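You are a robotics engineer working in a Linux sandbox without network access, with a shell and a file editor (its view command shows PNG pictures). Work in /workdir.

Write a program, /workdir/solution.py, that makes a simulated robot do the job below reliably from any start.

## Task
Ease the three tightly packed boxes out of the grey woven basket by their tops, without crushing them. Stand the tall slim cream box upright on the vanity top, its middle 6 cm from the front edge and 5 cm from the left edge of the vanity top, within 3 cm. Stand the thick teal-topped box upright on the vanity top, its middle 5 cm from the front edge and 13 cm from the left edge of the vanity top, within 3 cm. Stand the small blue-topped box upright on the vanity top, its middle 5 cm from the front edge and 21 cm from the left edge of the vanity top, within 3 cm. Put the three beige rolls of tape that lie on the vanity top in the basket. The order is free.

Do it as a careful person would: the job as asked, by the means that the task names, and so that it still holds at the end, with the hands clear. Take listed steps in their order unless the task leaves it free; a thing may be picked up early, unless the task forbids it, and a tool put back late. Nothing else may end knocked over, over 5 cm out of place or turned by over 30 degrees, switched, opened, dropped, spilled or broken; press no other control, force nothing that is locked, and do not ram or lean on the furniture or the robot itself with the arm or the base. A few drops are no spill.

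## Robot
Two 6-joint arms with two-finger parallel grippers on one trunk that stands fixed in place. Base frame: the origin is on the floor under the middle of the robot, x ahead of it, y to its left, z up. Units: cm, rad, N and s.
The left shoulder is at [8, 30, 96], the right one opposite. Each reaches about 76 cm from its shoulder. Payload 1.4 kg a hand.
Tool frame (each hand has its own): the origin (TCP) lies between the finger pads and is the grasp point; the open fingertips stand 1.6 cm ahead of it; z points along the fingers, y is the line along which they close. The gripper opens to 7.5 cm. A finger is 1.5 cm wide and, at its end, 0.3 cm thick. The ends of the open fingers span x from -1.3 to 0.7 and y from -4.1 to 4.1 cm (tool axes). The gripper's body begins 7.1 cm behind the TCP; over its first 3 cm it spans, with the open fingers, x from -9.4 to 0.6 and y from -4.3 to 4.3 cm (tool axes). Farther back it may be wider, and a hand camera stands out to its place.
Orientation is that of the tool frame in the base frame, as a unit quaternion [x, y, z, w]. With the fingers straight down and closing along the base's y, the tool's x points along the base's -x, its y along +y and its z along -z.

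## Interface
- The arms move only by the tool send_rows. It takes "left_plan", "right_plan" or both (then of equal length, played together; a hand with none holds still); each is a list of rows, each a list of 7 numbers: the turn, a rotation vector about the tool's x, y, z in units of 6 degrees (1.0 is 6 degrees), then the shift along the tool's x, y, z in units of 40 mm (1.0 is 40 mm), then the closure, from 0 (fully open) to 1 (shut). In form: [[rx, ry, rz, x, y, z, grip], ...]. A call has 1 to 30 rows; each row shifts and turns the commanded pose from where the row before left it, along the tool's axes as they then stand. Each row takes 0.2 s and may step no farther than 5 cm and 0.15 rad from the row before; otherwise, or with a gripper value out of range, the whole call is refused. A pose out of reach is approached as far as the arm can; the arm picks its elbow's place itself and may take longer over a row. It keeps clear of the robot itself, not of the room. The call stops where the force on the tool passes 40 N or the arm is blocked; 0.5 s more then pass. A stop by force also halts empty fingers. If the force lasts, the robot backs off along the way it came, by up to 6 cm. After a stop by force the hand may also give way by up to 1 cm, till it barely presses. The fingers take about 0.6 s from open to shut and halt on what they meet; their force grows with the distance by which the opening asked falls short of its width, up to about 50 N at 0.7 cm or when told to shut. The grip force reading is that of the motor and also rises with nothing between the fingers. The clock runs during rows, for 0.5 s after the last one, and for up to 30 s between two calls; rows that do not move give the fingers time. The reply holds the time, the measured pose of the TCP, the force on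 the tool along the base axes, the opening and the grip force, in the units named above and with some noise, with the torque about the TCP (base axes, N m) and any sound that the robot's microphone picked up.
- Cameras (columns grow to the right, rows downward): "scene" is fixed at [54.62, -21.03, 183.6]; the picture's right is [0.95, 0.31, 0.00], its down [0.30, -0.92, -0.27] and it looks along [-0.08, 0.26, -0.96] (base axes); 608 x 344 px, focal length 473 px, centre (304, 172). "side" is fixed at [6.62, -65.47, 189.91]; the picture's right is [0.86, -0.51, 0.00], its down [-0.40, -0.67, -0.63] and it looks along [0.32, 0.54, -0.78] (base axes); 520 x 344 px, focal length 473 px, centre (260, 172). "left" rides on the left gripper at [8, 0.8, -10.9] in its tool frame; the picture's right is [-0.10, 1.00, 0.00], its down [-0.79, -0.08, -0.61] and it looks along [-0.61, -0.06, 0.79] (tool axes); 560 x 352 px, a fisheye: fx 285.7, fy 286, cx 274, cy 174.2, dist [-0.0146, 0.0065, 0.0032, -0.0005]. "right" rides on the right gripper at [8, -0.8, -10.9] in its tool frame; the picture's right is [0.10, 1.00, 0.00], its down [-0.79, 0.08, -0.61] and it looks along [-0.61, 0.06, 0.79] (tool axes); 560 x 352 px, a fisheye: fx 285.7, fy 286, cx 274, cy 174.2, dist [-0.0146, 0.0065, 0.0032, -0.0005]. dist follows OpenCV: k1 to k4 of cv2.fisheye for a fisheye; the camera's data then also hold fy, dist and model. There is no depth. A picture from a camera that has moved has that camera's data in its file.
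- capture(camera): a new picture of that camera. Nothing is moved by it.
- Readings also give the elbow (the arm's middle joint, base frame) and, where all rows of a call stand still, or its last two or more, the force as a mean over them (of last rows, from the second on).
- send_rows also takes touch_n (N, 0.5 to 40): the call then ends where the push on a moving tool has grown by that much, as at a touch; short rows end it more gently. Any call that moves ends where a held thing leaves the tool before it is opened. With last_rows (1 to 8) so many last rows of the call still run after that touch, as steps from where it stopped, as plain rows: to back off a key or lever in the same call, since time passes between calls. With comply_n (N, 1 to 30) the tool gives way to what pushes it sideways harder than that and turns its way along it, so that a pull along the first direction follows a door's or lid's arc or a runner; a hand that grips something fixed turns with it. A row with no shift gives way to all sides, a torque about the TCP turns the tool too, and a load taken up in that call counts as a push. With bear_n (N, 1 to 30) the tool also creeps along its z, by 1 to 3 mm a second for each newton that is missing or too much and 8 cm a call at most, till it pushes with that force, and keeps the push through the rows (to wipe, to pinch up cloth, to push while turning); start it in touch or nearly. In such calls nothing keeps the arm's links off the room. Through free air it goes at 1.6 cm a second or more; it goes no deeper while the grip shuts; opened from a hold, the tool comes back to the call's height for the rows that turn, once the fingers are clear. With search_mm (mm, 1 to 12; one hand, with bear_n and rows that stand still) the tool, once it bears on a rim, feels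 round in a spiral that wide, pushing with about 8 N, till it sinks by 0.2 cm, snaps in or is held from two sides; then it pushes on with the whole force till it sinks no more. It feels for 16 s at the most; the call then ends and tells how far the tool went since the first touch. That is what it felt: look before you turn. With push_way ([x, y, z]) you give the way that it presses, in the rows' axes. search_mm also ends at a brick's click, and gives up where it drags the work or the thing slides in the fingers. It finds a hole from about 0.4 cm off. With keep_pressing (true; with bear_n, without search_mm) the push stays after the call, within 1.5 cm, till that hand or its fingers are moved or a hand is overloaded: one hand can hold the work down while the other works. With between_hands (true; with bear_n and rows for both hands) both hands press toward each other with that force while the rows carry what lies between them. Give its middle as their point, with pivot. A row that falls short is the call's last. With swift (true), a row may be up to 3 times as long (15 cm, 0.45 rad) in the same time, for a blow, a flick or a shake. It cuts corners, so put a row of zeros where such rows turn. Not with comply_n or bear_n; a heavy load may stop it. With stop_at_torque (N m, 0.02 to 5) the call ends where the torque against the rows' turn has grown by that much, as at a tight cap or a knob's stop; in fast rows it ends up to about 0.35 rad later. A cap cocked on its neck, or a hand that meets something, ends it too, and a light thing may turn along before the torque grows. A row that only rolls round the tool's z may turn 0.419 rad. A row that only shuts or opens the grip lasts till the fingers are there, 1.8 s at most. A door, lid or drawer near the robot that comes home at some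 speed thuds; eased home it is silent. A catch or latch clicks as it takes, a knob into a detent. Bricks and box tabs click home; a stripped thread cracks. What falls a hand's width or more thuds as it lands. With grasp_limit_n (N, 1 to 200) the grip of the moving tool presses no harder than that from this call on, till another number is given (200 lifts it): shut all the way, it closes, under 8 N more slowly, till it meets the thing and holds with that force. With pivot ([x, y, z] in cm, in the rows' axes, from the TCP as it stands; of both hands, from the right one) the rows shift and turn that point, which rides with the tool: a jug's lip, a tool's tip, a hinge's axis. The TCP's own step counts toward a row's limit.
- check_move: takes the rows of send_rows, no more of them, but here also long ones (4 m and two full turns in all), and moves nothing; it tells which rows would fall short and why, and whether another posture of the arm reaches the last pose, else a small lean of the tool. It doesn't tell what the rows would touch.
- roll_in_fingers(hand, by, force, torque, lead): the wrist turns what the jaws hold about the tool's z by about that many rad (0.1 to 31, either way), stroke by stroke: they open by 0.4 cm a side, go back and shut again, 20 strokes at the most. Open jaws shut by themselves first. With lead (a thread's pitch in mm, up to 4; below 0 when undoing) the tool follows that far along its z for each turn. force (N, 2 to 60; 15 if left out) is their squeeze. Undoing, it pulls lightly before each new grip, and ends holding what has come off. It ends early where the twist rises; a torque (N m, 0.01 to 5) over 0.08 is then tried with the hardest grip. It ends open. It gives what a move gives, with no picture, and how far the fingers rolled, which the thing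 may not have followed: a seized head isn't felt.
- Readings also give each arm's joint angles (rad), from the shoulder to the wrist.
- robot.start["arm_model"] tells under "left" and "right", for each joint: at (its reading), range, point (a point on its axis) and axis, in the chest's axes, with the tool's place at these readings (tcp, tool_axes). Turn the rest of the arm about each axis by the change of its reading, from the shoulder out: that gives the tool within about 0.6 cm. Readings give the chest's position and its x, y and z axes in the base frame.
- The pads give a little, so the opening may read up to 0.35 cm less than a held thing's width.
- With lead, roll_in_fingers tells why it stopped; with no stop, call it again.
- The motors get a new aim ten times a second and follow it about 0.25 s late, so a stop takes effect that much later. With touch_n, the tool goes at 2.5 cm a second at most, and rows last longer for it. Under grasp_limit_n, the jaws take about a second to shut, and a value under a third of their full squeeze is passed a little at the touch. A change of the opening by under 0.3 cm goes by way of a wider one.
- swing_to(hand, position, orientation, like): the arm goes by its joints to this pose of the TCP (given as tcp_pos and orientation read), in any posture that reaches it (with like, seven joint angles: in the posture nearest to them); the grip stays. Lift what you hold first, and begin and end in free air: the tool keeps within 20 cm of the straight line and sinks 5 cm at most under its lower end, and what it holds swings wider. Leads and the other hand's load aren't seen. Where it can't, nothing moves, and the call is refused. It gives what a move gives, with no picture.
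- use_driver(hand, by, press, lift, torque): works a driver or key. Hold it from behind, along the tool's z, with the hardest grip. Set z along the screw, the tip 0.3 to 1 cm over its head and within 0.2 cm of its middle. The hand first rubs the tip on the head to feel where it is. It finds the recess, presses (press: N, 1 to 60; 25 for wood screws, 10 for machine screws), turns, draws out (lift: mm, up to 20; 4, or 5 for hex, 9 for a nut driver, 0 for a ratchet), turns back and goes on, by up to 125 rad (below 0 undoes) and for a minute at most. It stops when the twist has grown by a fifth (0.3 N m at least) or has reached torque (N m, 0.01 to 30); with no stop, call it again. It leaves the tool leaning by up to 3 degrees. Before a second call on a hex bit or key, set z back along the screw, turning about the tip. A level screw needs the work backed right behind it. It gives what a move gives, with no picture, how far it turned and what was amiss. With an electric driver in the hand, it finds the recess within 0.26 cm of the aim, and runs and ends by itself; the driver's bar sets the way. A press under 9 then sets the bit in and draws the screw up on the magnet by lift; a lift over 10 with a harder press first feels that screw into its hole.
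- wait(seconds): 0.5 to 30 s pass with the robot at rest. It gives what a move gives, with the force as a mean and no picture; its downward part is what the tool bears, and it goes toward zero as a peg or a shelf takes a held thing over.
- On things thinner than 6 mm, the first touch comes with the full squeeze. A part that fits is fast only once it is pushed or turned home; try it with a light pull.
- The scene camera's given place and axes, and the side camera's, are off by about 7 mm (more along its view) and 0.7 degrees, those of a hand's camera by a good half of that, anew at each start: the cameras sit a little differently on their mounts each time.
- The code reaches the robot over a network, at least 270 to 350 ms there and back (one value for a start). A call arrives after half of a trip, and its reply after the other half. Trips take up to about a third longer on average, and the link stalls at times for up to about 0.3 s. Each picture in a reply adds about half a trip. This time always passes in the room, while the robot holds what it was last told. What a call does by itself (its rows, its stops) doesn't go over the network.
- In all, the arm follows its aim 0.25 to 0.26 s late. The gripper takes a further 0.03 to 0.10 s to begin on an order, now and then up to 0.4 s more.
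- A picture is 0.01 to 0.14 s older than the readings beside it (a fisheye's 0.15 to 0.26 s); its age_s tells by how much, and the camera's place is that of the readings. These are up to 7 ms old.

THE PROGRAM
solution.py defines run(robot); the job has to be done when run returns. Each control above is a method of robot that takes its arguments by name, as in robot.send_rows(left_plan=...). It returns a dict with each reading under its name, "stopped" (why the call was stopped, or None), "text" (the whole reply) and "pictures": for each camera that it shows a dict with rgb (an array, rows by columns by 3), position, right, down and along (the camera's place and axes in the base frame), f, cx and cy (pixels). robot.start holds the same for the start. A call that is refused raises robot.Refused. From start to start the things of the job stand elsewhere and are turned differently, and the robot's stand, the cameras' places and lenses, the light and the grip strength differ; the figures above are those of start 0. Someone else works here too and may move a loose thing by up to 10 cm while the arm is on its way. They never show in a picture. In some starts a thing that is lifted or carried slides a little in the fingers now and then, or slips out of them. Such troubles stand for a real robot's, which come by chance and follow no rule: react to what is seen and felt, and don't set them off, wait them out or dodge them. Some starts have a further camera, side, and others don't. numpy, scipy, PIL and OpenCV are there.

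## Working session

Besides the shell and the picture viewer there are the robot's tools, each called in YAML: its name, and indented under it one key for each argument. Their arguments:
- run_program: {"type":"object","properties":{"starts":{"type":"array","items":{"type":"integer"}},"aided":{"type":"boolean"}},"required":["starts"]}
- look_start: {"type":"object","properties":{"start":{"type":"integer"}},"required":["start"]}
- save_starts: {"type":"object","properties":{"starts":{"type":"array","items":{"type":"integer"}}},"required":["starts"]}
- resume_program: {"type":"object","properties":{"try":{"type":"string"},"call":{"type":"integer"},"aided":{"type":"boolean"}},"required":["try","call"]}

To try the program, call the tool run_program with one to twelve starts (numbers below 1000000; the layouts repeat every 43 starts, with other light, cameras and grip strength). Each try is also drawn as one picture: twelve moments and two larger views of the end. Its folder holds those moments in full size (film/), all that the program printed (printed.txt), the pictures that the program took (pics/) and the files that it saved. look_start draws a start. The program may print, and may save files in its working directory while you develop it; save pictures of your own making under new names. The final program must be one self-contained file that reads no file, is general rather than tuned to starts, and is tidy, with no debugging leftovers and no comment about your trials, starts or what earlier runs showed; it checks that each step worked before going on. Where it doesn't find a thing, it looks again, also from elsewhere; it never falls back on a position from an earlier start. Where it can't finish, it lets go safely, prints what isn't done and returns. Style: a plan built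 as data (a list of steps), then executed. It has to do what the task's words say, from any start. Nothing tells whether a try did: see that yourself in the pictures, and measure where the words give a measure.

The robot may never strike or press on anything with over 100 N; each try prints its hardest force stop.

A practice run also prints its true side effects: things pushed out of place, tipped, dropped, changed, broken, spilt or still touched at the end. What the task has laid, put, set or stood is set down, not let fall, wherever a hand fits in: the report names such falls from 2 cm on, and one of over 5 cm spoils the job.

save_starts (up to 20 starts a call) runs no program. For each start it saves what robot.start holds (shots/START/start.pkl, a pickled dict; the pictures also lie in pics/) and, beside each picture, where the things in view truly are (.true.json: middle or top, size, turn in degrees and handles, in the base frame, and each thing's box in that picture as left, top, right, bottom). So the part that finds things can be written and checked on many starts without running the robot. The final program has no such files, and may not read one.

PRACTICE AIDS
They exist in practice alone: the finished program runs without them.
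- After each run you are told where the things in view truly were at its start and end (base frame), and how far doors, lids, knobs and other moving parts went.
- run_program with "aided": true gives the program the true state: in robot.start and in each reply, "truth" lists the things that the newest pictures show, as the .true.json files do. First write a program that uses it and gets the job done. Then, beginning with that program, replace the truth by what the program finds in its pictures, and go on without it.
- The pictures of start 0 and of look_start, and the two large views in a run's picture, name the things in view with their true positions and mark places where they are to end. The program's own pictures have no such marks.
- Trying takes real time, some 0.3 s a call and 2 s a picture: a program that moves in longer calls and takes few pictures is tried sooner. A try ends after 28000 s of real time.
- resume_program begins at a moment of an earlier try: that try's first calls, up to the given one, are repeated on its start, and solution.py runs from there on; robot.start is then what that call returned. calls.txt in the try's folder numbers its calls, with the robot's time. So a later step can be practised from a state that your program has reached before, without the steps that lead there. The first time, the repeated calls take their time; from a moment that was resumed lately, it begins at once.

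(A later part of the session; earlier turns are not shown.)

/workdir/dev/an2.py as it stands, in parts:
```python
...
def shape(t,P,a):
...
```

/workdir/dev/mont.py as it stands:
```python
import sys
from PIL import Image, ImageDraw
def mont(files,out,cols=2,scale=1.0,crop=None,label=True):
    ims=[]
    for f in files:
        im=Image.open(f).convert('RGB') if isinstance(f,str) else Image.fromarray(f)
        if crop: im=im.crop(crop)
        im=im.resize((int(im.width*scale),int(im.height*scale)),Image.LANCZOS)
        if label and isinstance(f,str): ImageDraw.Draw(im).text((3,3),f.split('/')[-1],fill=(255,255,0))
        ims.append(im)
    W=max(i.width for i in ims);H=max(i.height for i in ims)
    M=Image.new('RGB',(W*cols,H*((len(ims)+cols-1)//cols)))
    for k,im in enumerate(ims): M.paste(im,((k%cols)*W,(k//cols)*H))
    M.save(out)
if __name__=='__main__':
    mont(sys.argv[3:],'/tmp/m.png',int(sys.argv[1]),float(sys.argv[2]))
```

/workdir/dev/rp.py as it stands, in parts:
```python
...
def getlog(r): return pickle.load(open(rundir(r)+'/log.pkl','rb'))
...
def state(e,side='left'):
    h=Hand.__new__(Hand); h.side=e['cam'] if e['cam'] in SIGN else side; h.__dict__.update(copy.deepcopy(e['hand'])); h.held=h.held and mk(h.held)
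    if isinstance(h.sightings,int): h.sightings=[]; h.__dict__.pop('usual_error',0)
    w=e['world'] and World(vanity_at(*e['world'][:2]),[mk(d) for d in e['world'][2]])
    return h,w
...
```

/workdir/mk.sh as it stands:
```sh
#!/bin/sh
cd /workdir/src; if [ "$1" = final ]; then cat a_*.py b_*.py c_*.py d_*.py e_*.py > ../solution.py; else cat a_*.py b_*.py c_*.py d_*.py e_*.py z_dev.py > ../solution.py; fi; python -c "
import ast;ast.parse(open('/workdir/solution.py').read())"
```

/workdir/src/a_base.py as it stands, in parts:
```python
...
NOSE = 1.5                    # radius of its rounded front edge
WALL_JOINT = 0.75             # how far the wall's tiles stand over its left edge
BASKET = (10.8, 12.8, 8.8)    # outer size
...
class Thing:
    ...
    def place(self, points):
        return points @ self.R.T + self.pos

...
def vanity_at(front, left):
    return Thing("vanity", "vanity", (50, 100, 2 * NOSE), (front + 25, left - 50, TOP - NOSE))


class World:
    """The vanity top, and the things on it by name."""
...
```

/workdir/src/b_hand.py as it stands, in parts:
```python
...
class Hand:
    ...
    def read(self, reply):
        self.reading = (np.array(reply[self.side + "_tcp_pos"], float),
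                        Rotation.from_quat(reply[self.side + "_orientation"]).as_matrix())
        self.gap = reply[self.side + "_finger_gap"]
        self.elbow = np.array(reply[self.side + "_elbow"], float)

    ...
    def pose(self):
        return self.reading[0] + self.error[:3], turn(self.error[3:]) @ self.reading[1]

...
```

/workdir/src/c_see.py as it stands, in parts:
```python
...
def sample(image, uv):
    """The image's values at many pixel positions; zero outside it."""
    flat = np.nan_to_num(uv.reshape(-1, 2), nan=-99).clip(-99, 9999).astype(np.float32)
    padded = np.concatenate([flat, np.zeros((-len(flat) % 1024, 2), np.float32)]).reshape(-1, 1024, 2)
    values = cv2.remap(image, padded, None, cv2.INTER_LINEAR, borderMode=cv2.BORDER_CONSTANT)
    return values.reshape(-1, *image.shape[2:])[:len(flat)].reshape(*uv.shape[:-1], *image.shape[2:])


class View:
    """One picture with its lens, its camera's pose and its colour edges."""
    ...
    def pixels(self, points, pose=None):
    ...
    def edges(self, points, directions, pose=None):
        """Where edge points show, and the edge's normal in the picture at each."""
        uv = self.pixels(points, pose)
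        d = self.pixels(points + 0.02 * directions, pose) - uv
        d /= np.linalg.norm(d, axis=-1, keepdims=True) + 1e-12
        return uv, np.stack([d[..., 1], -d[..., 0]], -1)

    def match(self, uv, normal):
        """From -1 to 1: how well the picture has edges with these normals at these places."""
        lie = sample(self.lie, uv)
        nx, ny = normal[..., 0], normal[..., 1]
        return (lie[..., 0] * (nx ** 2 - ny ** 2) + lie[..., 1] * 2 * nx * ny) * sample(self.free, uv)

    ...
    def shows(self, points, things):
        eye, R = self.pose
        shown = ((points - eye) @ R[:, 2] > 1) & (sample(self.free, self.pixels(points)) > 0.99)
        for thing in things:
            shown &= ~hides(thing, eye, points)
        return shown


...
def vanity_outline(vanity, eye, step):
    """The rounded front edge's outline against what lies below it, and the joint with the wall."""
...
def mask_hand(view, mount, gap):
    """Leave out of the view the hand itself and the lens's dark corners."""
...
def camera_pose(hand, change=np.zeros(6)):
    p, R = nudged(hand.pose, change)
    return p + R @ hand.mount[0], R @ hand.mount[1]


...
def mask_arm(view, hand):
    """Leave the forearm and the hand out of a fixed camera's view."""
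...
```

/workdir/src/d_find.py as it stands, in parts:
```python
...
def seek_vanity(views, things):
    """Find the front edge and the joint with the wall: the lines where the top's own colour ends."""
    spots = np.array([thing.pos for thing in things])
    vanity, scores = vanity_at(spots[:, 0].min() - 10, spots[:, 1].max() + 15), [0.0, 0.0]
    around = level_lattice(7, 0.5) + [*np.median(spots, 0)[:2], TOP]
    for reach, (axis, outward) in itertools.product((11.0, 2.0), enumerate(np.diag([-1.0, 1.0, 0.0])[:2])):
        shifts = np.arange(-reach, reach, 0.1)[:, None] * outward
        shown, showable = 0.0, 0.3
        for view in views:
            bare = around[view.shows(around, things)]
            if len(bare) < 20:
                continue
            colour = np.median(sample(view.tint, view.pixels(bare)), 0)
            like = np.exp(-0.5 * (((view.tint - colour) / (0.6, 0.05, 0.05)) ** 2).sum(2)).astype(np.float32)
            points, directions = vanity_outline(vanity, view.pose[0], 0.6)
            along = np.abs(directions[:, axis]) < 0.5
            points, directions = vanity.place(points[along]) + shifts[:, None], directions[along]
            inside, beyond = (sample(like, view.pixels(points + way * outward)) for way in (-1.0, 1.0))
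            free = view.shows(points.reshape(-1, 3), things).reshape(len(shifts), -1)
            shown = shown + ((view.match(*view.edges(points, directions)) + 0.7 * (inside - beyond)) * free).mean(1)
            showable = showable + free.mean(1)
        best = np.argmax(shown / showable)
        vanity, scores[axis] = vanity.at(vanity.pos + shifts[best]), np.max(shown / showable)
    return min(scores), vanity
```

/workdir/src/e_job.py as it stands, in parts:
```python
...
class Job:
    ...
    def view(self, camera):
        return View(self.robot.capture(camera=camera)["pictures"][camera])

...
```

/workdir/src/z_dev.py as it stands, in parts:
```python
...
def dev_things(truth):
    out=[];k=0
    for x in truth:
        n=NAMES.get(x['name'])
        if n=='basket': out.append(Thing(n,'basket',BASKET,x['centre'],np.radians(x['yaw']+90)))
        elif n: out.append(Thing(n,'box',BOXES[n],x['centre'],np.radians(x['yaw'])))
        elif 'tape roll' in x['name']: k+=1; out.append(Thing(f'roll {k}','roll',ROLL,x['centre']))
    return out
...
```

View /workdir/runs/023_start108/film.png

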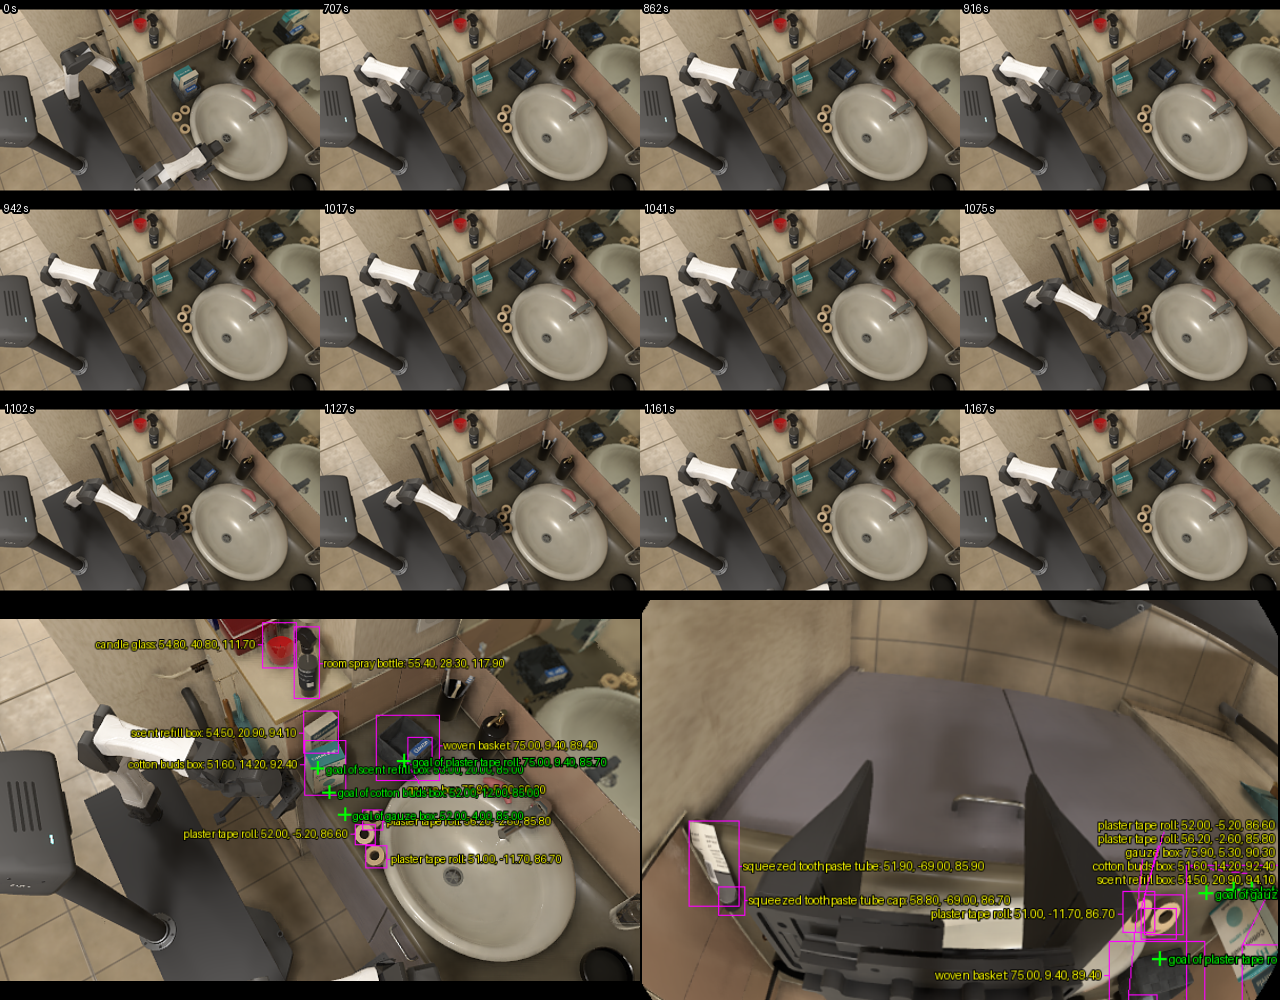

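```bash
cd /workdir && cut -c1-170 runs/023_start108/log.txt | sed -n '1,52p'; grep -n -E "TROUBLE|STOP|==|take|~roll" runs/023_start108/log.txt | cut -c1-130 | sed -n '8,70p' | grep -v -E "overview|recover"
```

```text
    seek_basket 0.48
    seek roll 1 0.73 [50.8 -2.0 85.8] 0
    seek roll 2 0.71 [56.6 -1.0 85.8] 0
    seek roll 3 0.71 [50.8 -9.8 85.8] 0
    find_mount 0.94
    first_bearing 0.64
  look#1 t13 at [38.4 6.5 105.7] err [0.0 0.2 0.9] [-4.3 -2.1 0.9]  tl:0.65[1.0 1.6] cm:0.72[1.0 1.6] be:0.62[1.0 1.6] bt:0.60[1.0 1.6] r1:0.72[1.1 1.5] r2:0.66[1.1 1.6] 
    bring_in_line 0.62
    bring_in_line 0.69
    seek_vanity 0.46
  look#3 fixed  tl:0.53[1.0 1.6] cm:0.49[1.0 1.6] be:0.41[1.0 1.6] bt:0.30[1.1 1.6] r1:0.63[1.1 1.5] r2:0.63[1.1 1.6] r3:0.63[1.1 1.5]
  look#3 fixed  tl:0.53[1.0 1.6] cm:0.62[1.0 1.6] be:0.63[1.0 1.6] bt:0.45[1.1 1.7] r1:0.66[1.1 1.5] r2:0.71[1.1 1.6] r3:0.65[1.1 1.5]
  survey shift [1.1 1.7 0.0] F,L off [-0.0 0.9] ['scene', 'side'] [] 6s
== stand_box cream t13
  look#4 fixed  tl:0.55 cm:0.50 be:0.39 bt:0.29 r1:0.64 r2:0.64 r3:0.63
  plan_box (69, 0.5, 3.0) 0.6s
  look#5 fixed  cm:0.44 be:0.39 bt:0.25 r1:0.64 r2:0.63 r3:0.63
  look#6 t22 at [57.3 8.3 107.5] err [0.1 0.9 1.4] [-3.4 -2.6 0.8]  tl:0.61 cm:0.55
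  look#7 t25 at [60.0 7.8 103.8] err [-0.1 1.0 1.4] [-3.5 -3.0 0.6]  tl:0.76 cm:0.63 be:0.61
  look#8 t30 at [62.5 7.9 101.7] err [-0.1 1.1 1.3] [-3.4 -3.2 0.5]  tl:0.78 cm:0.75 be:0.60 bt:0.61
  take cream gap 2.92
    move [62.6 7.9 103.0] left [0.21 -0.11 0.93] gap 2.92 {'speed': 0.8}
      ~cream [62.1, 6.3, 99.8] 0.0 1
    load 0.55 depth 3.0 tilt 2 off[-0.7 -0.0 -0.3] 0.2s
  look#9 t37 at [62.6 7.8 107.0] err [0.0 1.0 1.3] [-3.3 -3.2 0.6]  tl:0.64
      ~cream [62.0, 6.3, 104.7] 0.0 1
    load 0.55 depth 3.0 tilt 2 off[-0.5 -0.1 -0.2] 0.2s
  look#10 t40 at [62.6 7.8 112.0] err [0.0 1.0 1.3] [-3.3 -3.2 0.6] 
      ~cream [62.0, 6.5, 106.6] 0.0 0
    load 0.51 depth 3.0 tilt 2 off[-0.4 -0.3 -0.5] 0.1s
  look#11 t42 at [62.6 7.9 113.6] err [0.0 1.0 1.3] [-3.3 -3.2 0.6] 
    move [53.7 22.6 104.6] left [2.15 0.38 0.41] gap 2.92 {'speed': 1.2}
      ~cream [50.9, 21.0, 97.2] 4.0 1
    load 0.61 depth 3.1 tilt 3 off[-0.5 -0.4 -0.6] 0.2s
  look#12 t50 at [51.3 22.2 104.4] err [-0.3 0.9 1.6] [-3.4 -3.5 0.4]  tl:0.75 be:0.63 bt:0.59
  look#13 fixed  tl:0.58 be:0.46 bt:0.29 r1:0.64 r2:0.64 r3:0.63
    move [53.7 22.6 102.6] left [2.05 0.23 -1.46] gap 2.9 {'speed': 1.2}
      ~cream [51.3, 21.3, 97.4] 6.0 2
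    load 0.56 depth 3.0 tilt 2 off[-0.6 -0.4 -0.8] 0.2s
  look#14 t54 at [51.5 22.4 104.6] err [-0.4 1.0 2.1] [-3.6 -4.1 0.3]  tl:0.71 be:0.60 bt:0.55
   STOP 56.8 stopped in row 6 (left hand): the force on the tool passed its limit at 40 N (the readings are from after the stop); the
   TROUBLE in move a move was stopped: stopped in row 6 (left hand): the force on the tool passed its limit at 40 N (the readings are from after the stop); the commanded 
   TROUBLE in stand_box a move was stopped: stopped in row 6 (left hand): the force on the tool passed its limit at 40 N (the readings are from after the stop); the comma
== recover t57
    move [62.9 7.7 105.0] left [-1.41 -0.63 1.89] gap 2.92 {'speed': 1.2}
      ~cream [63.9, 7.0, 96.0] -1.0 1
      ~teal [73.2, 12.3, 92.8] 9.0 0
      ~blue [74.4, 4.9, 90.3] 9.0 0
      ~basket [73.8, 9.1, 89.4] -81.0 0
    load 0.78 depth 3.3 tilt -2 off[0.2 -0.3 -0.1] 0.2s
  look#15 t70 at [64.3 8.4 103.1] err [-0.0 1.0 1.3] [-3.4 -3.1 0.6]  tl:0.00[-11.2 -1.7] be:0.00[-12.4 -1.7]
    GONE basket #16 1
74:== stand_box cream t95
84:  take cream gap 2.92
103:== stand_box teal t150
121:  take teal gap 5.3
149:== stand_box blue t219
151:   TROUBLE in plan_box there is no way to grasp the blue
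152:   TROUBLE in stand_box there is no way to grasp the blue
162:== stand_box blue t227
164:   TROUBLE in plan_box there is no way to grasp the blue
165:   TROUBLE in stand_box there is no way to grasp the blue
174:== stand_box blue t236
176:   TROUBLE in plan_box there is no way to grasp the blue
177:   TROUBLE in stand_box there is no way to grasp the blue
185:== stow_roll t246
195:  take roll 1 gap 5.05
197:   TROUBLE in stow_roll there is no free way
199:      ~roll [49.5, -3.6, 88.9] 0
203:      ~roll [49.6, -3.4, 86.5] 1
208:      ~roll [50.3, -3.8, 85.9] 1
218:== stow_roll t303
229:  take roll 1 gap 5.1
231:   TROUBLE in stow_roll there is no free way
233:      ~roll [50.2, -4.1, 88.7] 0
237:      ~roll [50.4, -4.0, 87.0] 0
241:      ~roll [50.9, -4.2, 85.9] 1
250:== stow_roll t359
262:  take roll 3 gap 5.12
265:   TROUBLE in move the way leads out of reach
266:   TROUBLE in stow_roll the way leads out of reach
268:      ~roll [50.4, -12.0, 87.9] 2
272:      ~roll [49.6, -10.9, 86.9] 2
276:      ~roll [50.0, -11.5, 86.7] 1
280:      ~roll [50.3, -11.5, 85.8] 0
287:== stow_roll t419
296:  take roll 1 gap 5.12
299:   TROUBLE in stow_roll there is no free way
302:      ~roll [51.0, -5.0, 89.8] 2
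306:      ~roll [50.9, -4.0, 87.0] 6
310:      ~roll [51.3, -4.7, 85.8] 1
316:      ~roll [51.2, -4.4, 85.8] 0
323:== stow_roll t476
334:  take roll 1 gap 5.12
337:   TROUBLE in stow_roll there is no free way
339:      ~roll [50.9, -4.6, 88.8] 0
343:      ~roll [51.1, -4.6, 86.9] 0
347:      ~roll [55.8, -2.4, 85.8] 0
357:== stow_roll t530
```

```bash
cd /workdir && for s in 102 104 109; do echo "#### $s"; grep -n -B9 -A14 -m1 -E "TROUBLE" runs/023_start$s/log.txt | grep -v "fixed" | cut -c1-150; done; grep -B16 -A8 "clear the rim" runs/023_start104/log.txt | cut -c1-150 | head -30
```

```text
#### 102
50-  look#21 t82 at [66.5 5.6 97.4] err [-0.9 -0.2 1.0] [-1.6 -3.0 -1.1]  tl:0.66 be:0.65 bt:0.63 cm:0.75
51-  take teal gap 5.29
52-    move [66.5 5.6 98.5] left [0.09 -0.05 1.09] gap 5.29 {'speed': 0.8}
53-    move [66.5 5.6 102.9] left [0.30 -0.12 0.87] gap 5.27 {'speed': 0.8}
54-      ~teal [66.8, 6.0, 94.2] -1.0 1
55-      ~blue [66.9, -1.5, 90.3] 0.0 0
56-      ~basket [66.9, 2.7, 89.4] -90.0 0
57-    load 0.83 depth 1.0 tilt 1 off[-0.0 -0.0 0.1] 0.3s
58-  look#22 t90 at [66.3 5.7 101.9] err [-0.7 -0.2 0.8] [-1.8 -2.3 -1.2]  be:0.74 bt:0.49 cm:0.84
59:   TROUBLE in stand_box the teal has slid down in the fingers
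60-== recover t90
61-      ~teal [67.1, 5.8, 95.6] 0.0 1
62-    load 0.82 depth 1.0 tilt 0 off[0.0 -0.2 0.0] 0.2s
63-  look#23 t94 at [66.5 5.6 103.3] err [-0.7 -0.0 1.0] [-2.0 -2.4 -1.2]  be:0.70 cm:0.83
65-      ~teal [66.8, 5.8, 93.1] 0.0 1
66-    load 0.83 depth 1.0 tilt 1 off[0.1 -0.0 0.1] 0.2s
67-  look#25 t96 at [66.3 5.6 100.8] err [-0.7 -0.0 1.0] [-1.9 -2.6 -1.1]  be:0.73 bt:0.50 cm:0.82
68-    move [66.6 5.5 99.8] left [-0.09 0.07 -0.75] gap 5.27 {'speed': 0.4, 'free': False}
69-      ~teal [67.3, 5.5, 92.9] 0.0 1
70-    load 0.83 depth 1.0 tilt -1 off[0.0 -0.0 0.1] 0.2s
71-  look#26 t101 at [66.6 5.4 100.5] err [-0.8 -0.0 0.9] [-1.8 -2.6 -1.2]  be:0.74 bt:0.53 cm:0.81
72-== overview t108
#### 104
18-  look#6 t22 at [67.0 11.2 105.9] err [1.1 -0.7 -2.3] [2.6 5.2 -1.2]  tl:0.64 cm:0.62
19-    move [66.4 11.7 106.9] left [-0.08 0.01 0.99] gap 4.29 {'speed': 1.0}
20-  look#7 t26 at [66.6 11.8 106.7] err [1.4 -0.6 -2.5] [3.1 4.7 -1.2]  tl:0.68 cm:0.64
21-  look#8 t28 at [69.5 11.6 104.0] err [1.4 -0.7 -2.4] [3.0 4.7 -1.3]  tl:0.73 cm:0.75 be:0.48
22-  look#9 t34 at [71.6 11.6 101.2] err [1.3 -0.6 -2.6] [2.9 4.7 -1.3]  tl:0.74 cm:0.73 be:0.68 bt:0.59
23-  look#10 t37 at [71.7 11.7 101.8] err [1.3 -0.7 -2.5] [3.0 4.6 -1.3]  tl:0.76 cm:0.76 be:0.65 bt:0.49
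24-  take cream gap 2.94
25-   STOP 44.8 stopped in row 7 (left hand): the held thing left the tool; the commanded pose is now the measured one
26:   TROUBLE in move a move was stopped: stopped in row 7 (left hand): the held thing left the tool; the commanded pose is now the measured one
27-   TROUBLE in stand_box a move was stopped: stopped in row 7 (left hand): the held thing left the tool; the commanded pose is now the measured one
28-== recover t45
29-== overview t48
30-    GONE teal #12 2
31-    seek cream 0.59 [72.6 11.9 94.1] 0
32-    seek teal 0.00 [69.8 13.3 92.4] 15
35-  look#13 t55 at [46.1 10.0 107.1] err [0.7 -0.1 -1.4] [3.2 4.6 -1.2]  be:0.61 bt:0.46 r1:0.63 r2:0.64 r3:0.67 cm:0.68
36-    seek teal 0.45 [72.8 16.5 92.4] 3
39-== stand_box cream t55
#### 109
119-    load 0.73 depth 1.4 tilt -10 off[-0.5 -0.2 -0.3] 0.2s
120-  look#51 t207 at [66.7 13.4 98.5] err [0.8 1.3 -1.5] [-4.6 4.1 2.2]  bt:0.50 cm:-0.07 tl:0.53 be:0.28
122-  plan_drop [-0.6 -1.5 94.0] az 30 tilt 62
123-== stow_roll t221
124-      ~roll [67.2, 12.9, 86.2] 0
126-  plan_roll roll 1 [60.6 4.7 85.8] 0.64 [15 60]
127-  plan_roll roll 3 [54.8 3.7 85.8] 1.32 [ 0 50]
128:   TROUBLE in move the way leads out of reach
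129-   TROUBLE in stow_roll the way leads out of reach
130-== recover t221
131-== overview t224
134-  look#56 t230 at [40.9 12.0 107.5] err [0.1 1.6 -1.4] [-3.2 4.4 3.3]  bt:0.42 r1:0.66 r3:0.69 cm:0.78 tl:0.81 be:0.81
137-== stow_roll t230
139-  plan_roll roll 1 [60.6 4.7 85.8] 0.65 [15 60]
140-  plan_roll roll 3 [54.8 3.7 85.8] 1.28 [ 0 50]
142-  look#61 t238 at [50.9 4.2 93.8] err [0.2 1.8 -1.7] [-3.3 4.1 2.8]  bt:0.49 r1:0.63 r3:0.65 cm:0.74 tl:0.84 be:0.71
  look#47 t184 at [59.0 16.7 104.1] err [1.3 -0.5 -2.3] [2.8 4.2 -1.0]  be:0.64 bt:0.43 cm:0.64 tl:0.73
== stand_box blue t184
  look#48 fixed  be:0.56 bt:0.39 r1:0.71 r2:0.71 r3:0.69 cm:0.61 tl:0.64
  plan_box (69, 0.5, 1.1) 0.7s
  look#49 fixed  be:0.48 bt:0.39 r1:0.71 r2:0.71 r3:0.69 cm:0.63
  look#50 t193 at [66.5 8.8 101.1] err [1.3 -0.5 -2.4] [3.4 4.5 -1.3]  be:0.56 bt:0.63 tl:0.76
  look#51 t196 at [69.6 9.0 97.6] err [1.2 -0.5 -2.3] [3.2 4.6 -1.4]  be:0.52 bt:0.55 tl:0.78
  look#52 t202 at [71.8 9.0 95.3] err [1.3 -0.3 -2.5] [3.1 4.9 -1.2]  be:0.41 bt:0.67 r1:0.54 tl:0.85
  take blue gap 2.34
    move [71.8 8.9 96.8] left [0.06 -0.22 0.84] gap 2.34 {'speed': 0.8}
      ~blue [71.9, 9.9, 96.3] 0.0 1
    load 0.83 depth 0.9 tilt 1 off[0.0 -0.1 -0.3] 0.2s
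  look#53 t209 at [71.7 8.8 101.6] err [1.2 -0.4 -2.3] [3.1 4.5 -1.3]  bt:0.61 tl:0.75
      ~blue [71.4, 10.0, 100.0] 0.0 1
    load 0.82 depth 0.9 tilt 3 off[0.6 -0.2 1.0] 0.1s
  look#54 t212 at [71.7 8.7 104.9] err [1.1 -0.6 -3.8] [2.1 4.2 -1.1]  tl:0.46
   TROUBLE in stand_box the blue does not clear the rim
== recover t212
      ~blue [72.4, 10.2, 93.6] 0.0 2
    load 0.56 depth 1.4 tilt -3 off[-0.1 -0.5 -0.1] 0.1s
  look#55 t219 at [72.1 8.9 99.5] err [1.3 -0.4 -2.6] [3.3 4.6 -1.2]  bt:0.56 tl:0.71
  look#56 fixed  bt:0.30 r1:0.70 r2:0.71 r3:0.68 cm:0.69
      ~blue [71.5, 9.9, 90.4] 0.0 0
    load 0.00 depth 1.3 tilt 0 off[0.2 -0.0 0.8] 0.2s
  look#57 t225 at [71.5 8.9 96.3] err [1.3 -0.4 -2.4] [3.1 4.8 -1.3]  bt:0.73 tl:0.82
```

```bash
cd /workdir && grep -h survey runs/02[23]*/log.txt | cut -c1-80; cat > /tmp/t12.py <<'EOF'
import sys; sys.path.insert(0,'/workdir/dev')
from rp import *
def survey_views(r):
    Lg=getlog(r); k=[i for i,e in enumerate(Lg) if e['world']][0]; e=Lg[k]; h,w=state(e)
    views=[]
    for i in range(1,k):
        v=View(Lg[i]['pic']); hh,_=state(Lg[i])
        if Lg[i]['cam']=='left':
            hh.mount=h.mount; hh.error=h.sightings[0][1]; mask_hand(v,hh.mount,hh.gap); v.pose=camera_pose(hh)
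        else: v.pose=e['cams'][Lg[i]['cam']]; mask_arm(v,hh)
        views.append(v)
    tr=Lg[0]['truth']; vt=[x for x in tr if 'vanity' in x['name']][0]['top']; sh=w['basket'].pos-[t for t in dev_things(tr) if t.name=='basket'][0].pos
    return views,w,vt[0]-14+sh[0],vt[1]+11.5+sh[1]
if __name__=='__main__':
    ims=[]
    for r in sys.argv[1:]:
        views,w,F,L=survey_views(r)
        for v in views:
            im=cv2.resize(v.rgb,None,fx=3,fy=3,interpolation=cv2.INTER_CUBIC)
            for van,c in ((w.vanity,(255,0,0)),(vanity_at(F,L),(0,255,0))):
                P=van.place(vanity_outline(van,v.pose[0],.6)[0]); P=P[v.shows(P,list(w))][::3]
                for u,x in v.pixels(P): cv2.circle(im,(int((u+.5)*3),int((x+.5)*3)),1,c,-1)
            u,x=(v.pixels(np.array([[F+10,L,92]]))[0]*3).astype(int); u=np.clip(u-300,0,im.shape[1]-600); x=np.clip(x-300,0,im.shape[0]-600); ims.append(im[x:x+600,u:u+600])
    mont(ims,'/tmp/m.png',3)
EOF
python /tmp/t12.py 023_start108
```

```text
  survey shift [-0.6 -0.2 0.0] F,L off [-0.2 -0.3] ['scene'] [] 4s
  survey shift [-0.7 -1.9 0.0] F,L off [-0.1 -0.4] ['scene', 'side'] [] 4s
  survey shift [1.3 0.5 0.0] F,L off [-0.2 -0.2] ['scene', 'side'] [] 4s
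  survey shift [-0.8 1.5 0.0] F,L off [-0.0 -0.0] ['scene', 'side'] [] 5s
  survey shift [-0.6 -0.1 0.0] F,L off [-0.0 -0.4] ['scene', 'side'] [] 6s
  survey shift [0.2 -0.0 0.0] F,L off [-0.2 -0.1] ['scene', 'side'] [] 7s
  survey shift [0.1 -0.1 0.0] F,L off [-0.0 -0.2] ['scene', 'side'] [] 7s
  survey shift [1.5 1.0 0.0] F,L off [0.2 -0.0] ['scene', 'side'] [] 6s
  survey shift [0.5 -1.0 0.0] F,L off [-0.1 -0.2] ['scene', 'side'] [] 7s
  survey shift [-1.2 0.9 0.0] F,L off [-0.1 -0.1] ['scene', 'side'] [] 7s
  survey shift [-0.3 -1.2 0.0] F,L off [0.0 -0.4] ['scene', 'side'] [] 6s
  survey shift [0.5 -0.6 0.0] F,L off [-0.1 -0.4] ['scene', 'side'] [] 6s
  survey shift [1.1 1.7 0.0] F,L off [-0.0 0.9] ['scene', 'side'] [] 6s
  survey shift [0.2 0.9 0.0] F,L off [-0.3 -0.0] ['scene', 'side'] [] 7s
```

View /tmp/m.png

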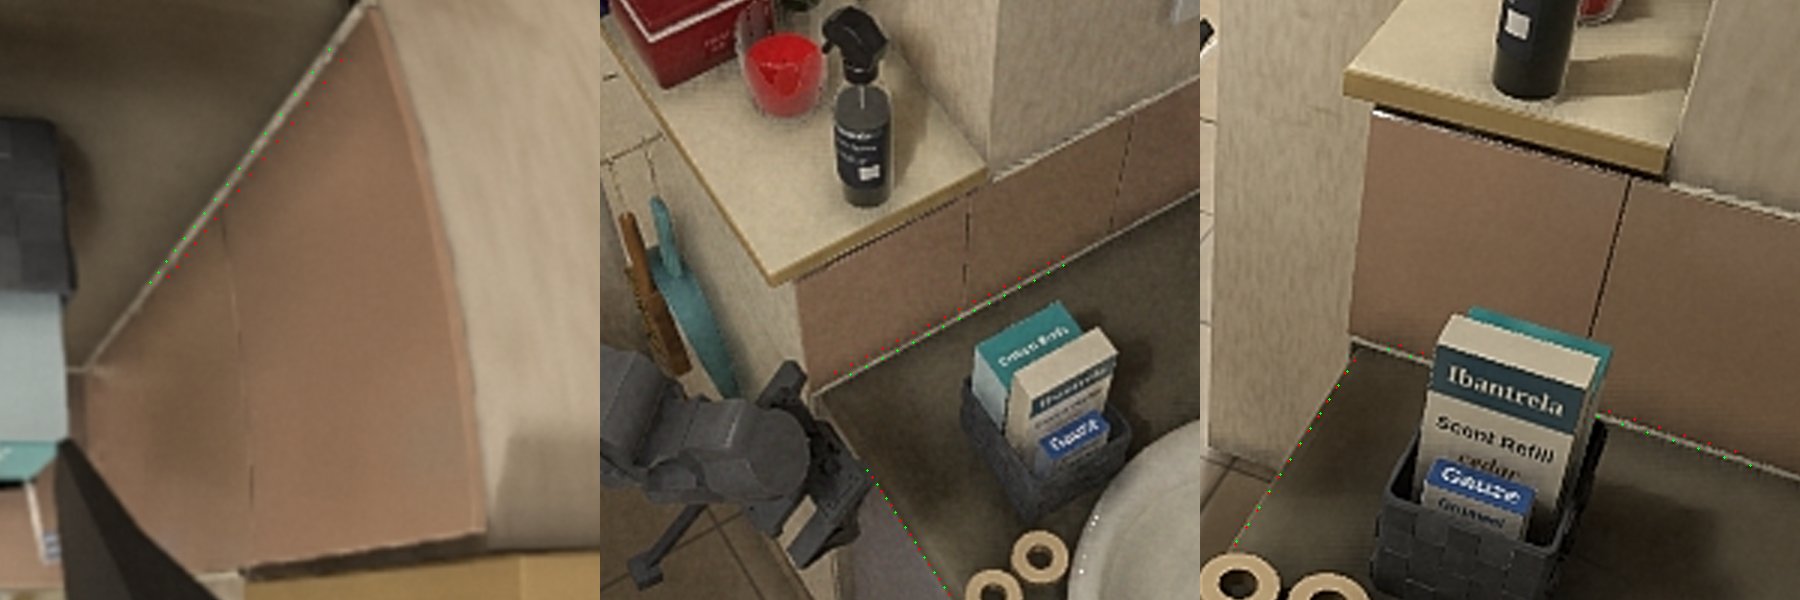

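```bash
cd /workdir && cat /tmp/t6.py | head -30; python - <<'EOF'
def sub(f,a,b,n=1):
    s=open(f).read(); assert s.count(a)>=1,(f,a); open(f,'w').write(s.replace(a,b) if n==0 else s.replace(a,b,n))
d='/workdir/src/d_find.py'
sub(d,'''            free = view.shows(points.reshape(-1, 3), things).reshape(len(shifts), -1)
            shown = shown + ((view.match(*view.edges(points, directions)) + 0.7 * (inside - beyond)) * free).mean(1)
''','''            score = view.match(*view.edges(points, directions)) + 0.7 * (inside - beyond)
            if axis == 1:   # the joint's sealant is lighter than the top: take its near side
                inside, beyond = (sample(view.tint, view.pixels(points + way * outward))[..., 0] for way in (-0.3, 0.3))
                score += np.clip(beyond - inside, -0.5, 0.5)
            free = view.shows(points.reshape(-1, 3), things).reshape(len(shifts), -1)
            shown = shown + (score * free).mean(1)
''')
sub('/workdir/src/a_base.py',"WALL_JOINT = 0.75             # how far the wall's tiles stand over its left edge","WALL_JOINT = 1.1              # how far the wall's tiles and sealant stand over its left edge")
EOF
./mk.sh; cat > /tmp/t13.py <<'EOF'
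import sys; sys.path[:0]=['/workdir/dev','/tmp']
from t12 import *
for r in sorted(glob.glob('/workdir/runs/02[23]*')):
    views,w,F,L=survey_views(r.split('/')[-1]); o=''
    for vs in (views,views[:2],views[:1],views[1:2]):
        s,v=seek_vanity(vs,list(w)); W=World(v,[]); o+=f' | {s:.2f} {W.front-F:5.1f} {W.left-L:5.1f}'
    print(r[-12:],o)
EOF
python /tmp/t13.py
```

```text
import sys; sys.path[:0]=['/workdir/dev']
from rp import *
cams=sys.argv[1].split(','); R=[]
for s in range(60):
    d,t,F,L=shot(s); th=dev_things(t)
    vs=[View(d['pictures'][c]) for c in cams if c in d['pictures']]
    for v in vs: truecam(v,th)
    t0=time.time(); q,van=seek_vanity(vs,th); w=World(van,th); R.append((q,w.front-F,w.left-L))
    if max(abs(w.front-F),abs(w.left-L))>.6: print(s,np.array(R[-1]),end='; ')
print(time.time()-t0); print(np.percentile(R,[0,10,50,90,100],axis=0))
/022_start11  | 0.36  -0.1   0.0 | 0.36  -0.1   0.0 | 0.21   1.3  -0.1 | 0.39  -0.1   0.0
/022_start12  | 0.31  -0.1  -0.2 | 0.38   1.9  -0.3 | 0.43   2.1  -0.3 | 0.33  -0.0  -0.3
/022_start24  | 0.53  -0.1   0.2 | 0.44  -0.1   0.1 | 0.39   1.6  -0.0 | 0.45  -0.1   0.3
s/022_start4  | 0.52   0.0   0.3 | 0.49   1.6   0.3 | 0.57   2.0   0.3 | 0.57   0.1   0.2
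023_start100  | 0.45   0.0   0.0 | 0.43   1.2   0.0 | 0.55   1.5   0.0 | 0.48   0.1  -0.1
023_start101  | 0.63  -0.2   0.1 | 0.54 -14.4   0.1 | 0.34   1.9   0.1 | 0.54 -14.4   0.2
023_start102  | 0.58   0.0   0.0 | 0.41   0.0   0.0 | 0.30   1.6   0.0 | 0.47   0.1   0.0
023_start103  | 0.51   0.2   0.3 | 0.55   0.2   0.3 | 0.43   2.2   0.3 | 0.56   0.2   0.3
023_start104  | 0.55  -0.2   0.1 | 0.52  -0.2   0.1 | 0.67   1.8  -0.0 | 0.53  -0.1   0.2
023_start105  | 0.50  -0.1   0.2 | 0.45  -0.3   0.1 | 0.53   1.8   0.3 | 0.49  -0.2  -0.0
023_start106  | 0.52   0.0  -0.0 | 0.39   0.0  -0.1 | 0.34   1.8  -0.2 | 0.49   0.1  -0.0
023_start107  | 0.47  -0.1  -0.0 | 0.44  -0.2  -0.0 | 0.42   1.5   0.1 | 0.47  -0.1  -0.1
023_start108  | 0.43  -0.0   0.1 | 0.43  -0.0   0.1 | 0.35   1.6   0.1 | 0.45  -0.0   0.1
023_start109  | 0.76  -0.3   0.3 | 0.68  -0.3   0.3 | 0.51   1.1   0.3 | 0.70  -0.2   0.3
```

```bash
cd /workdir && cat > /tmp/t14.py <<'EOF'
import sys; sys.path[:0]=['/workdir/dev','/tmp']
from t12 import *
ims=[]
for r in sys.argv[1:]:
    views,w,F,L=survey_views(r)
    for v in views[:2]:
        im=cv2.resize(v.rgb,None,fx=1.5,fy=1.5,interpolation=cv2.INTER_CUBIC); im=(255*(im/255.)**.7).astype(np.uint8)
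        for van,c in ((seek_vanity([v],list(w))[1],(255,0,0)),(vanity_at(F,L),(0,255,0))):
            P=van.place(vanity_outline(van,v.pose[0],.6)[0]); P=P[v.shows(P,list(w))][::3]
            for u,x in v.pixels(P): cv2.circle(im,(int((u+.5)*1.5),int((x+.5)*1.5)),1,c,-1)
        ims.append(im)
mont(ims,'/tmp/m.png',2)
EOF
python /tmp/t14.py 023_start101 022_start4
```

```text
(no output)
```

View /tmp/m.png

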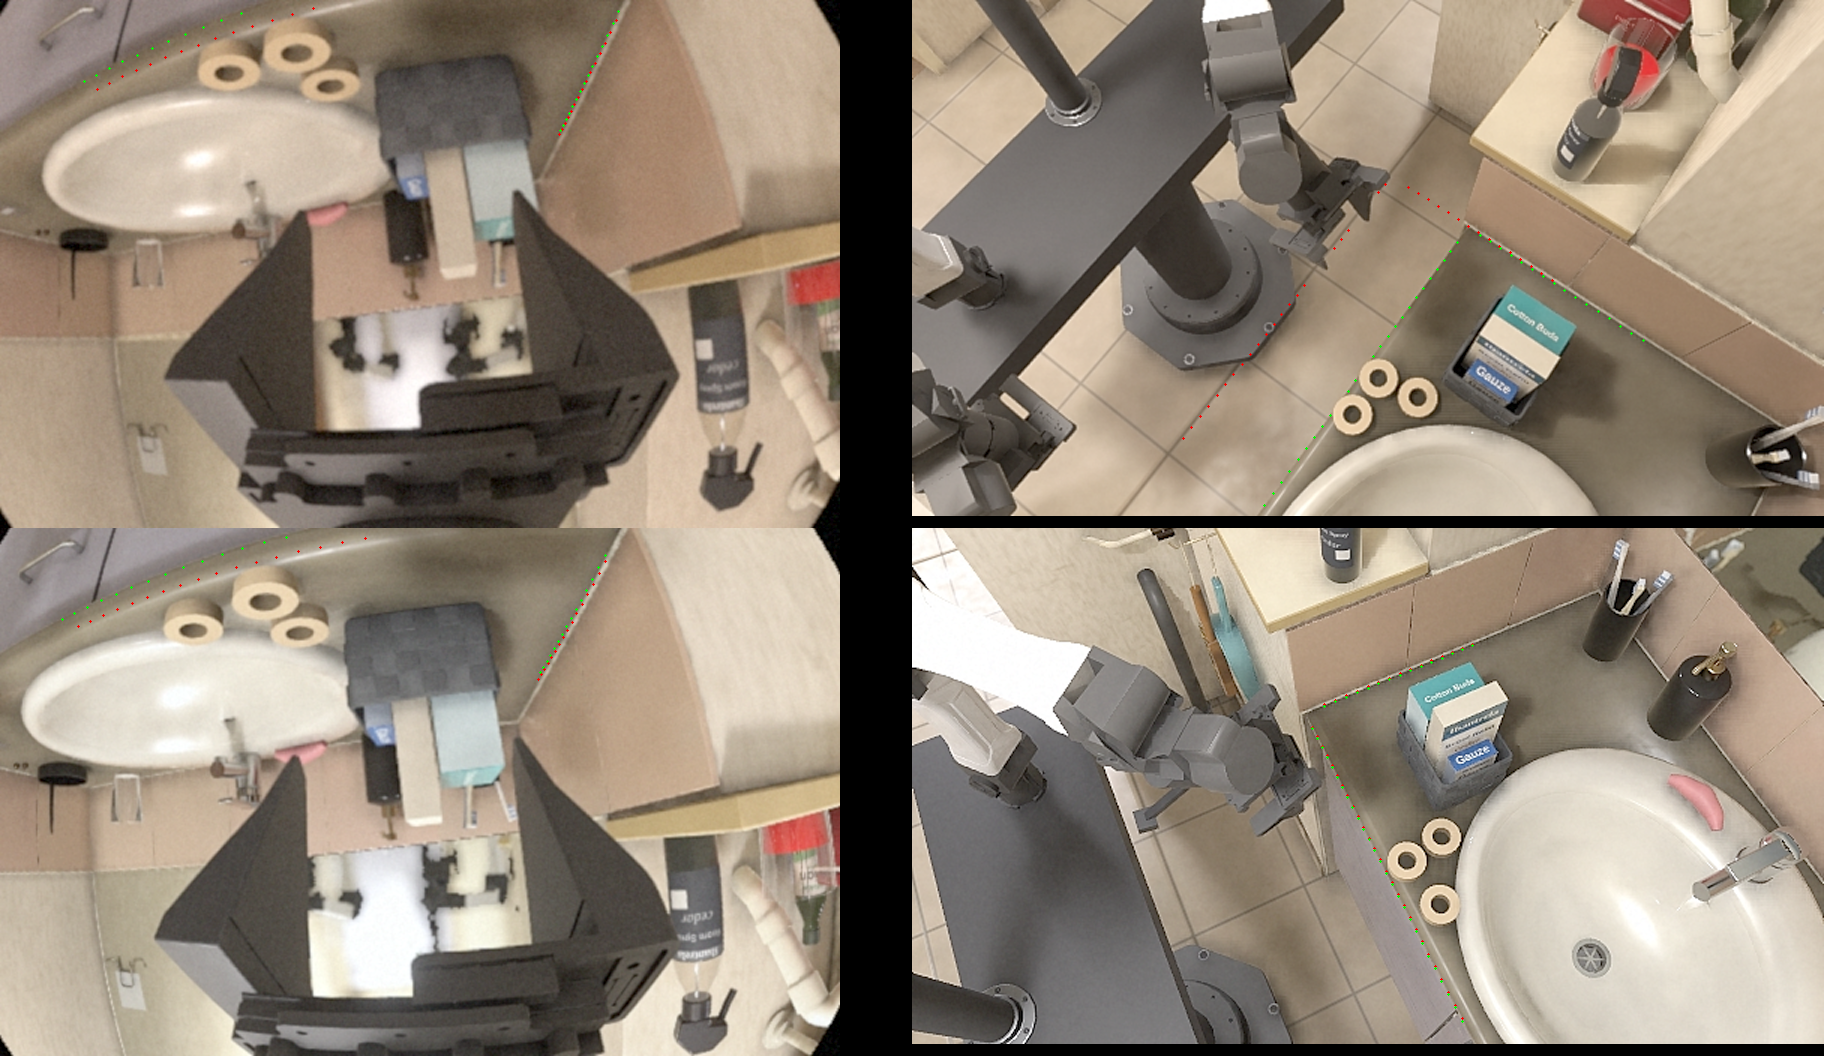

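```bash
cd /workdir && cat > /tmp/t15.py <<'EOF'
import sys; sys.path[:0]=['/workdir/dev','/tmp']
from t12 import *
for r in sorted(glob.glob('/workdir/runs/02[23]*')):
    views,w,F,L=survey_views(r.split('/')[-1]); o=''
    van=vanity_at(F,L); sh=np.arange(-14,10,.1)
    for v in views:
        P,T=vanity_outline(van,v.pose[0],.6); P=van.place(P[np.abs(T[:,0])<.5])+sh[:,None,None]*[1,0,0]
        free=v.shows(P.reshape(-1,3),list(w)).reshape(len(sh),-1)
        d=sample(v.tint,v.pixels(P-[.5,0,0]))-sample(v.tint,v.pixels(P+[.5,0,0]))
        s=(np.clip(d[...,2],-.2,.2)*free).sum(1)/(free.sum(1)+15); i=s.argmax(); s2=s[np.abs(sh-sh[i])>1.5].max()
        o+=f' | eye {v.pose[0][0]-F:5.0f} n {free[i].sum():3d} {sh[i]:5.1f} {s[i]:.3f}/{s2:.3f}'
    print(r[-8:],o)
EOF
python /tmp/t15.py
```

```text
_start11  | eye   -23 n   8  -0.7 0.063/0.018 | eye    11 n  80  -9.0 0.044/0.039
_start12  | eye   -24 n  28  -0.6 0.116/0.056 | eye   -27 n  51  -0.1 0.134/0.060 | eye     5 n  71  -0.0 0.049/0.018
_start24  | eye   -22 n  12  -0.5 0.084/0.038 | eye    11 n  70 -11.4 0.050/0.050 | eye   -44 n  49  -0.2 0.130/0.063
2_start4  | eye   -23 n  39  -0.3 0.130/0.061 | eye   -15 n  80  -0.0 0.148/0.039 | eye    37 n  72  -0.1 0.097/0.005
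start100  | eye   -24 n  21  -0.7 0.091/0.049 | eye     5 n  65   1.4 0.052/0.040 | eye   -45 n  72  -0.3 0.141/0.069
start101  | eye   -23 n  32  -0.4 0.120/0.047 | eye    12 n  64 -13.9 0.050/0.048 | eye   -41 n  65  -0.2 0.154/0.023
start102  | eye   -23 n  10  -0.7 0.070/0.014 | eye    -7 n  75  -0.1 0.101/0.041 | eye   -56 n  46  -0.1 0.132/0.078
start103  | eye   -20 n  27  -0.0 0.108/0.038 | eye   -23 n  47   0.3 0.145/0.069 | eye    27 n  64   0.2 0.050/0.038
start104  | eye   -22 n  42  -0.5 0.135/0.048 | eye   -13 n  80  -0.1 0.135/0.036 | eye    37 n  72  -0.2 0.073/0.011
start105  | eye   -24 n  37  -0.4 0.126/0.050 | eye     9 n  79  -0.2 0.050/0.045 | eye    19 n  80  -7.1 0.059/0.023
start106  | eye   -23 n  24  -0.6 0.114/0.053 | eye    -1 n  80  -0.1 0.054/0.048 | eye   -11 n  80  -0.0 0.125/0.023
start107  | eye   -21 n  27  -0.3 0.113/0.046 | eye     7 n  75  -0.2 0.063/0.055 | eye    23 n  80  -4.6 0.044/0.024
start108  | eye   -23 n  11  -0.5 0.062/0.032 | eye   -29 n  67  -0.1 0.145/0.032 | eye    26 n  69  -0.3 0.042/0.036
start109  | eye   -22 n  47  -0.4 0.145/0.049 | eye   -21 n  67  -0.2 0.150/0.060 | eye   -44 n  45  -0.5 0.141/0.085
```

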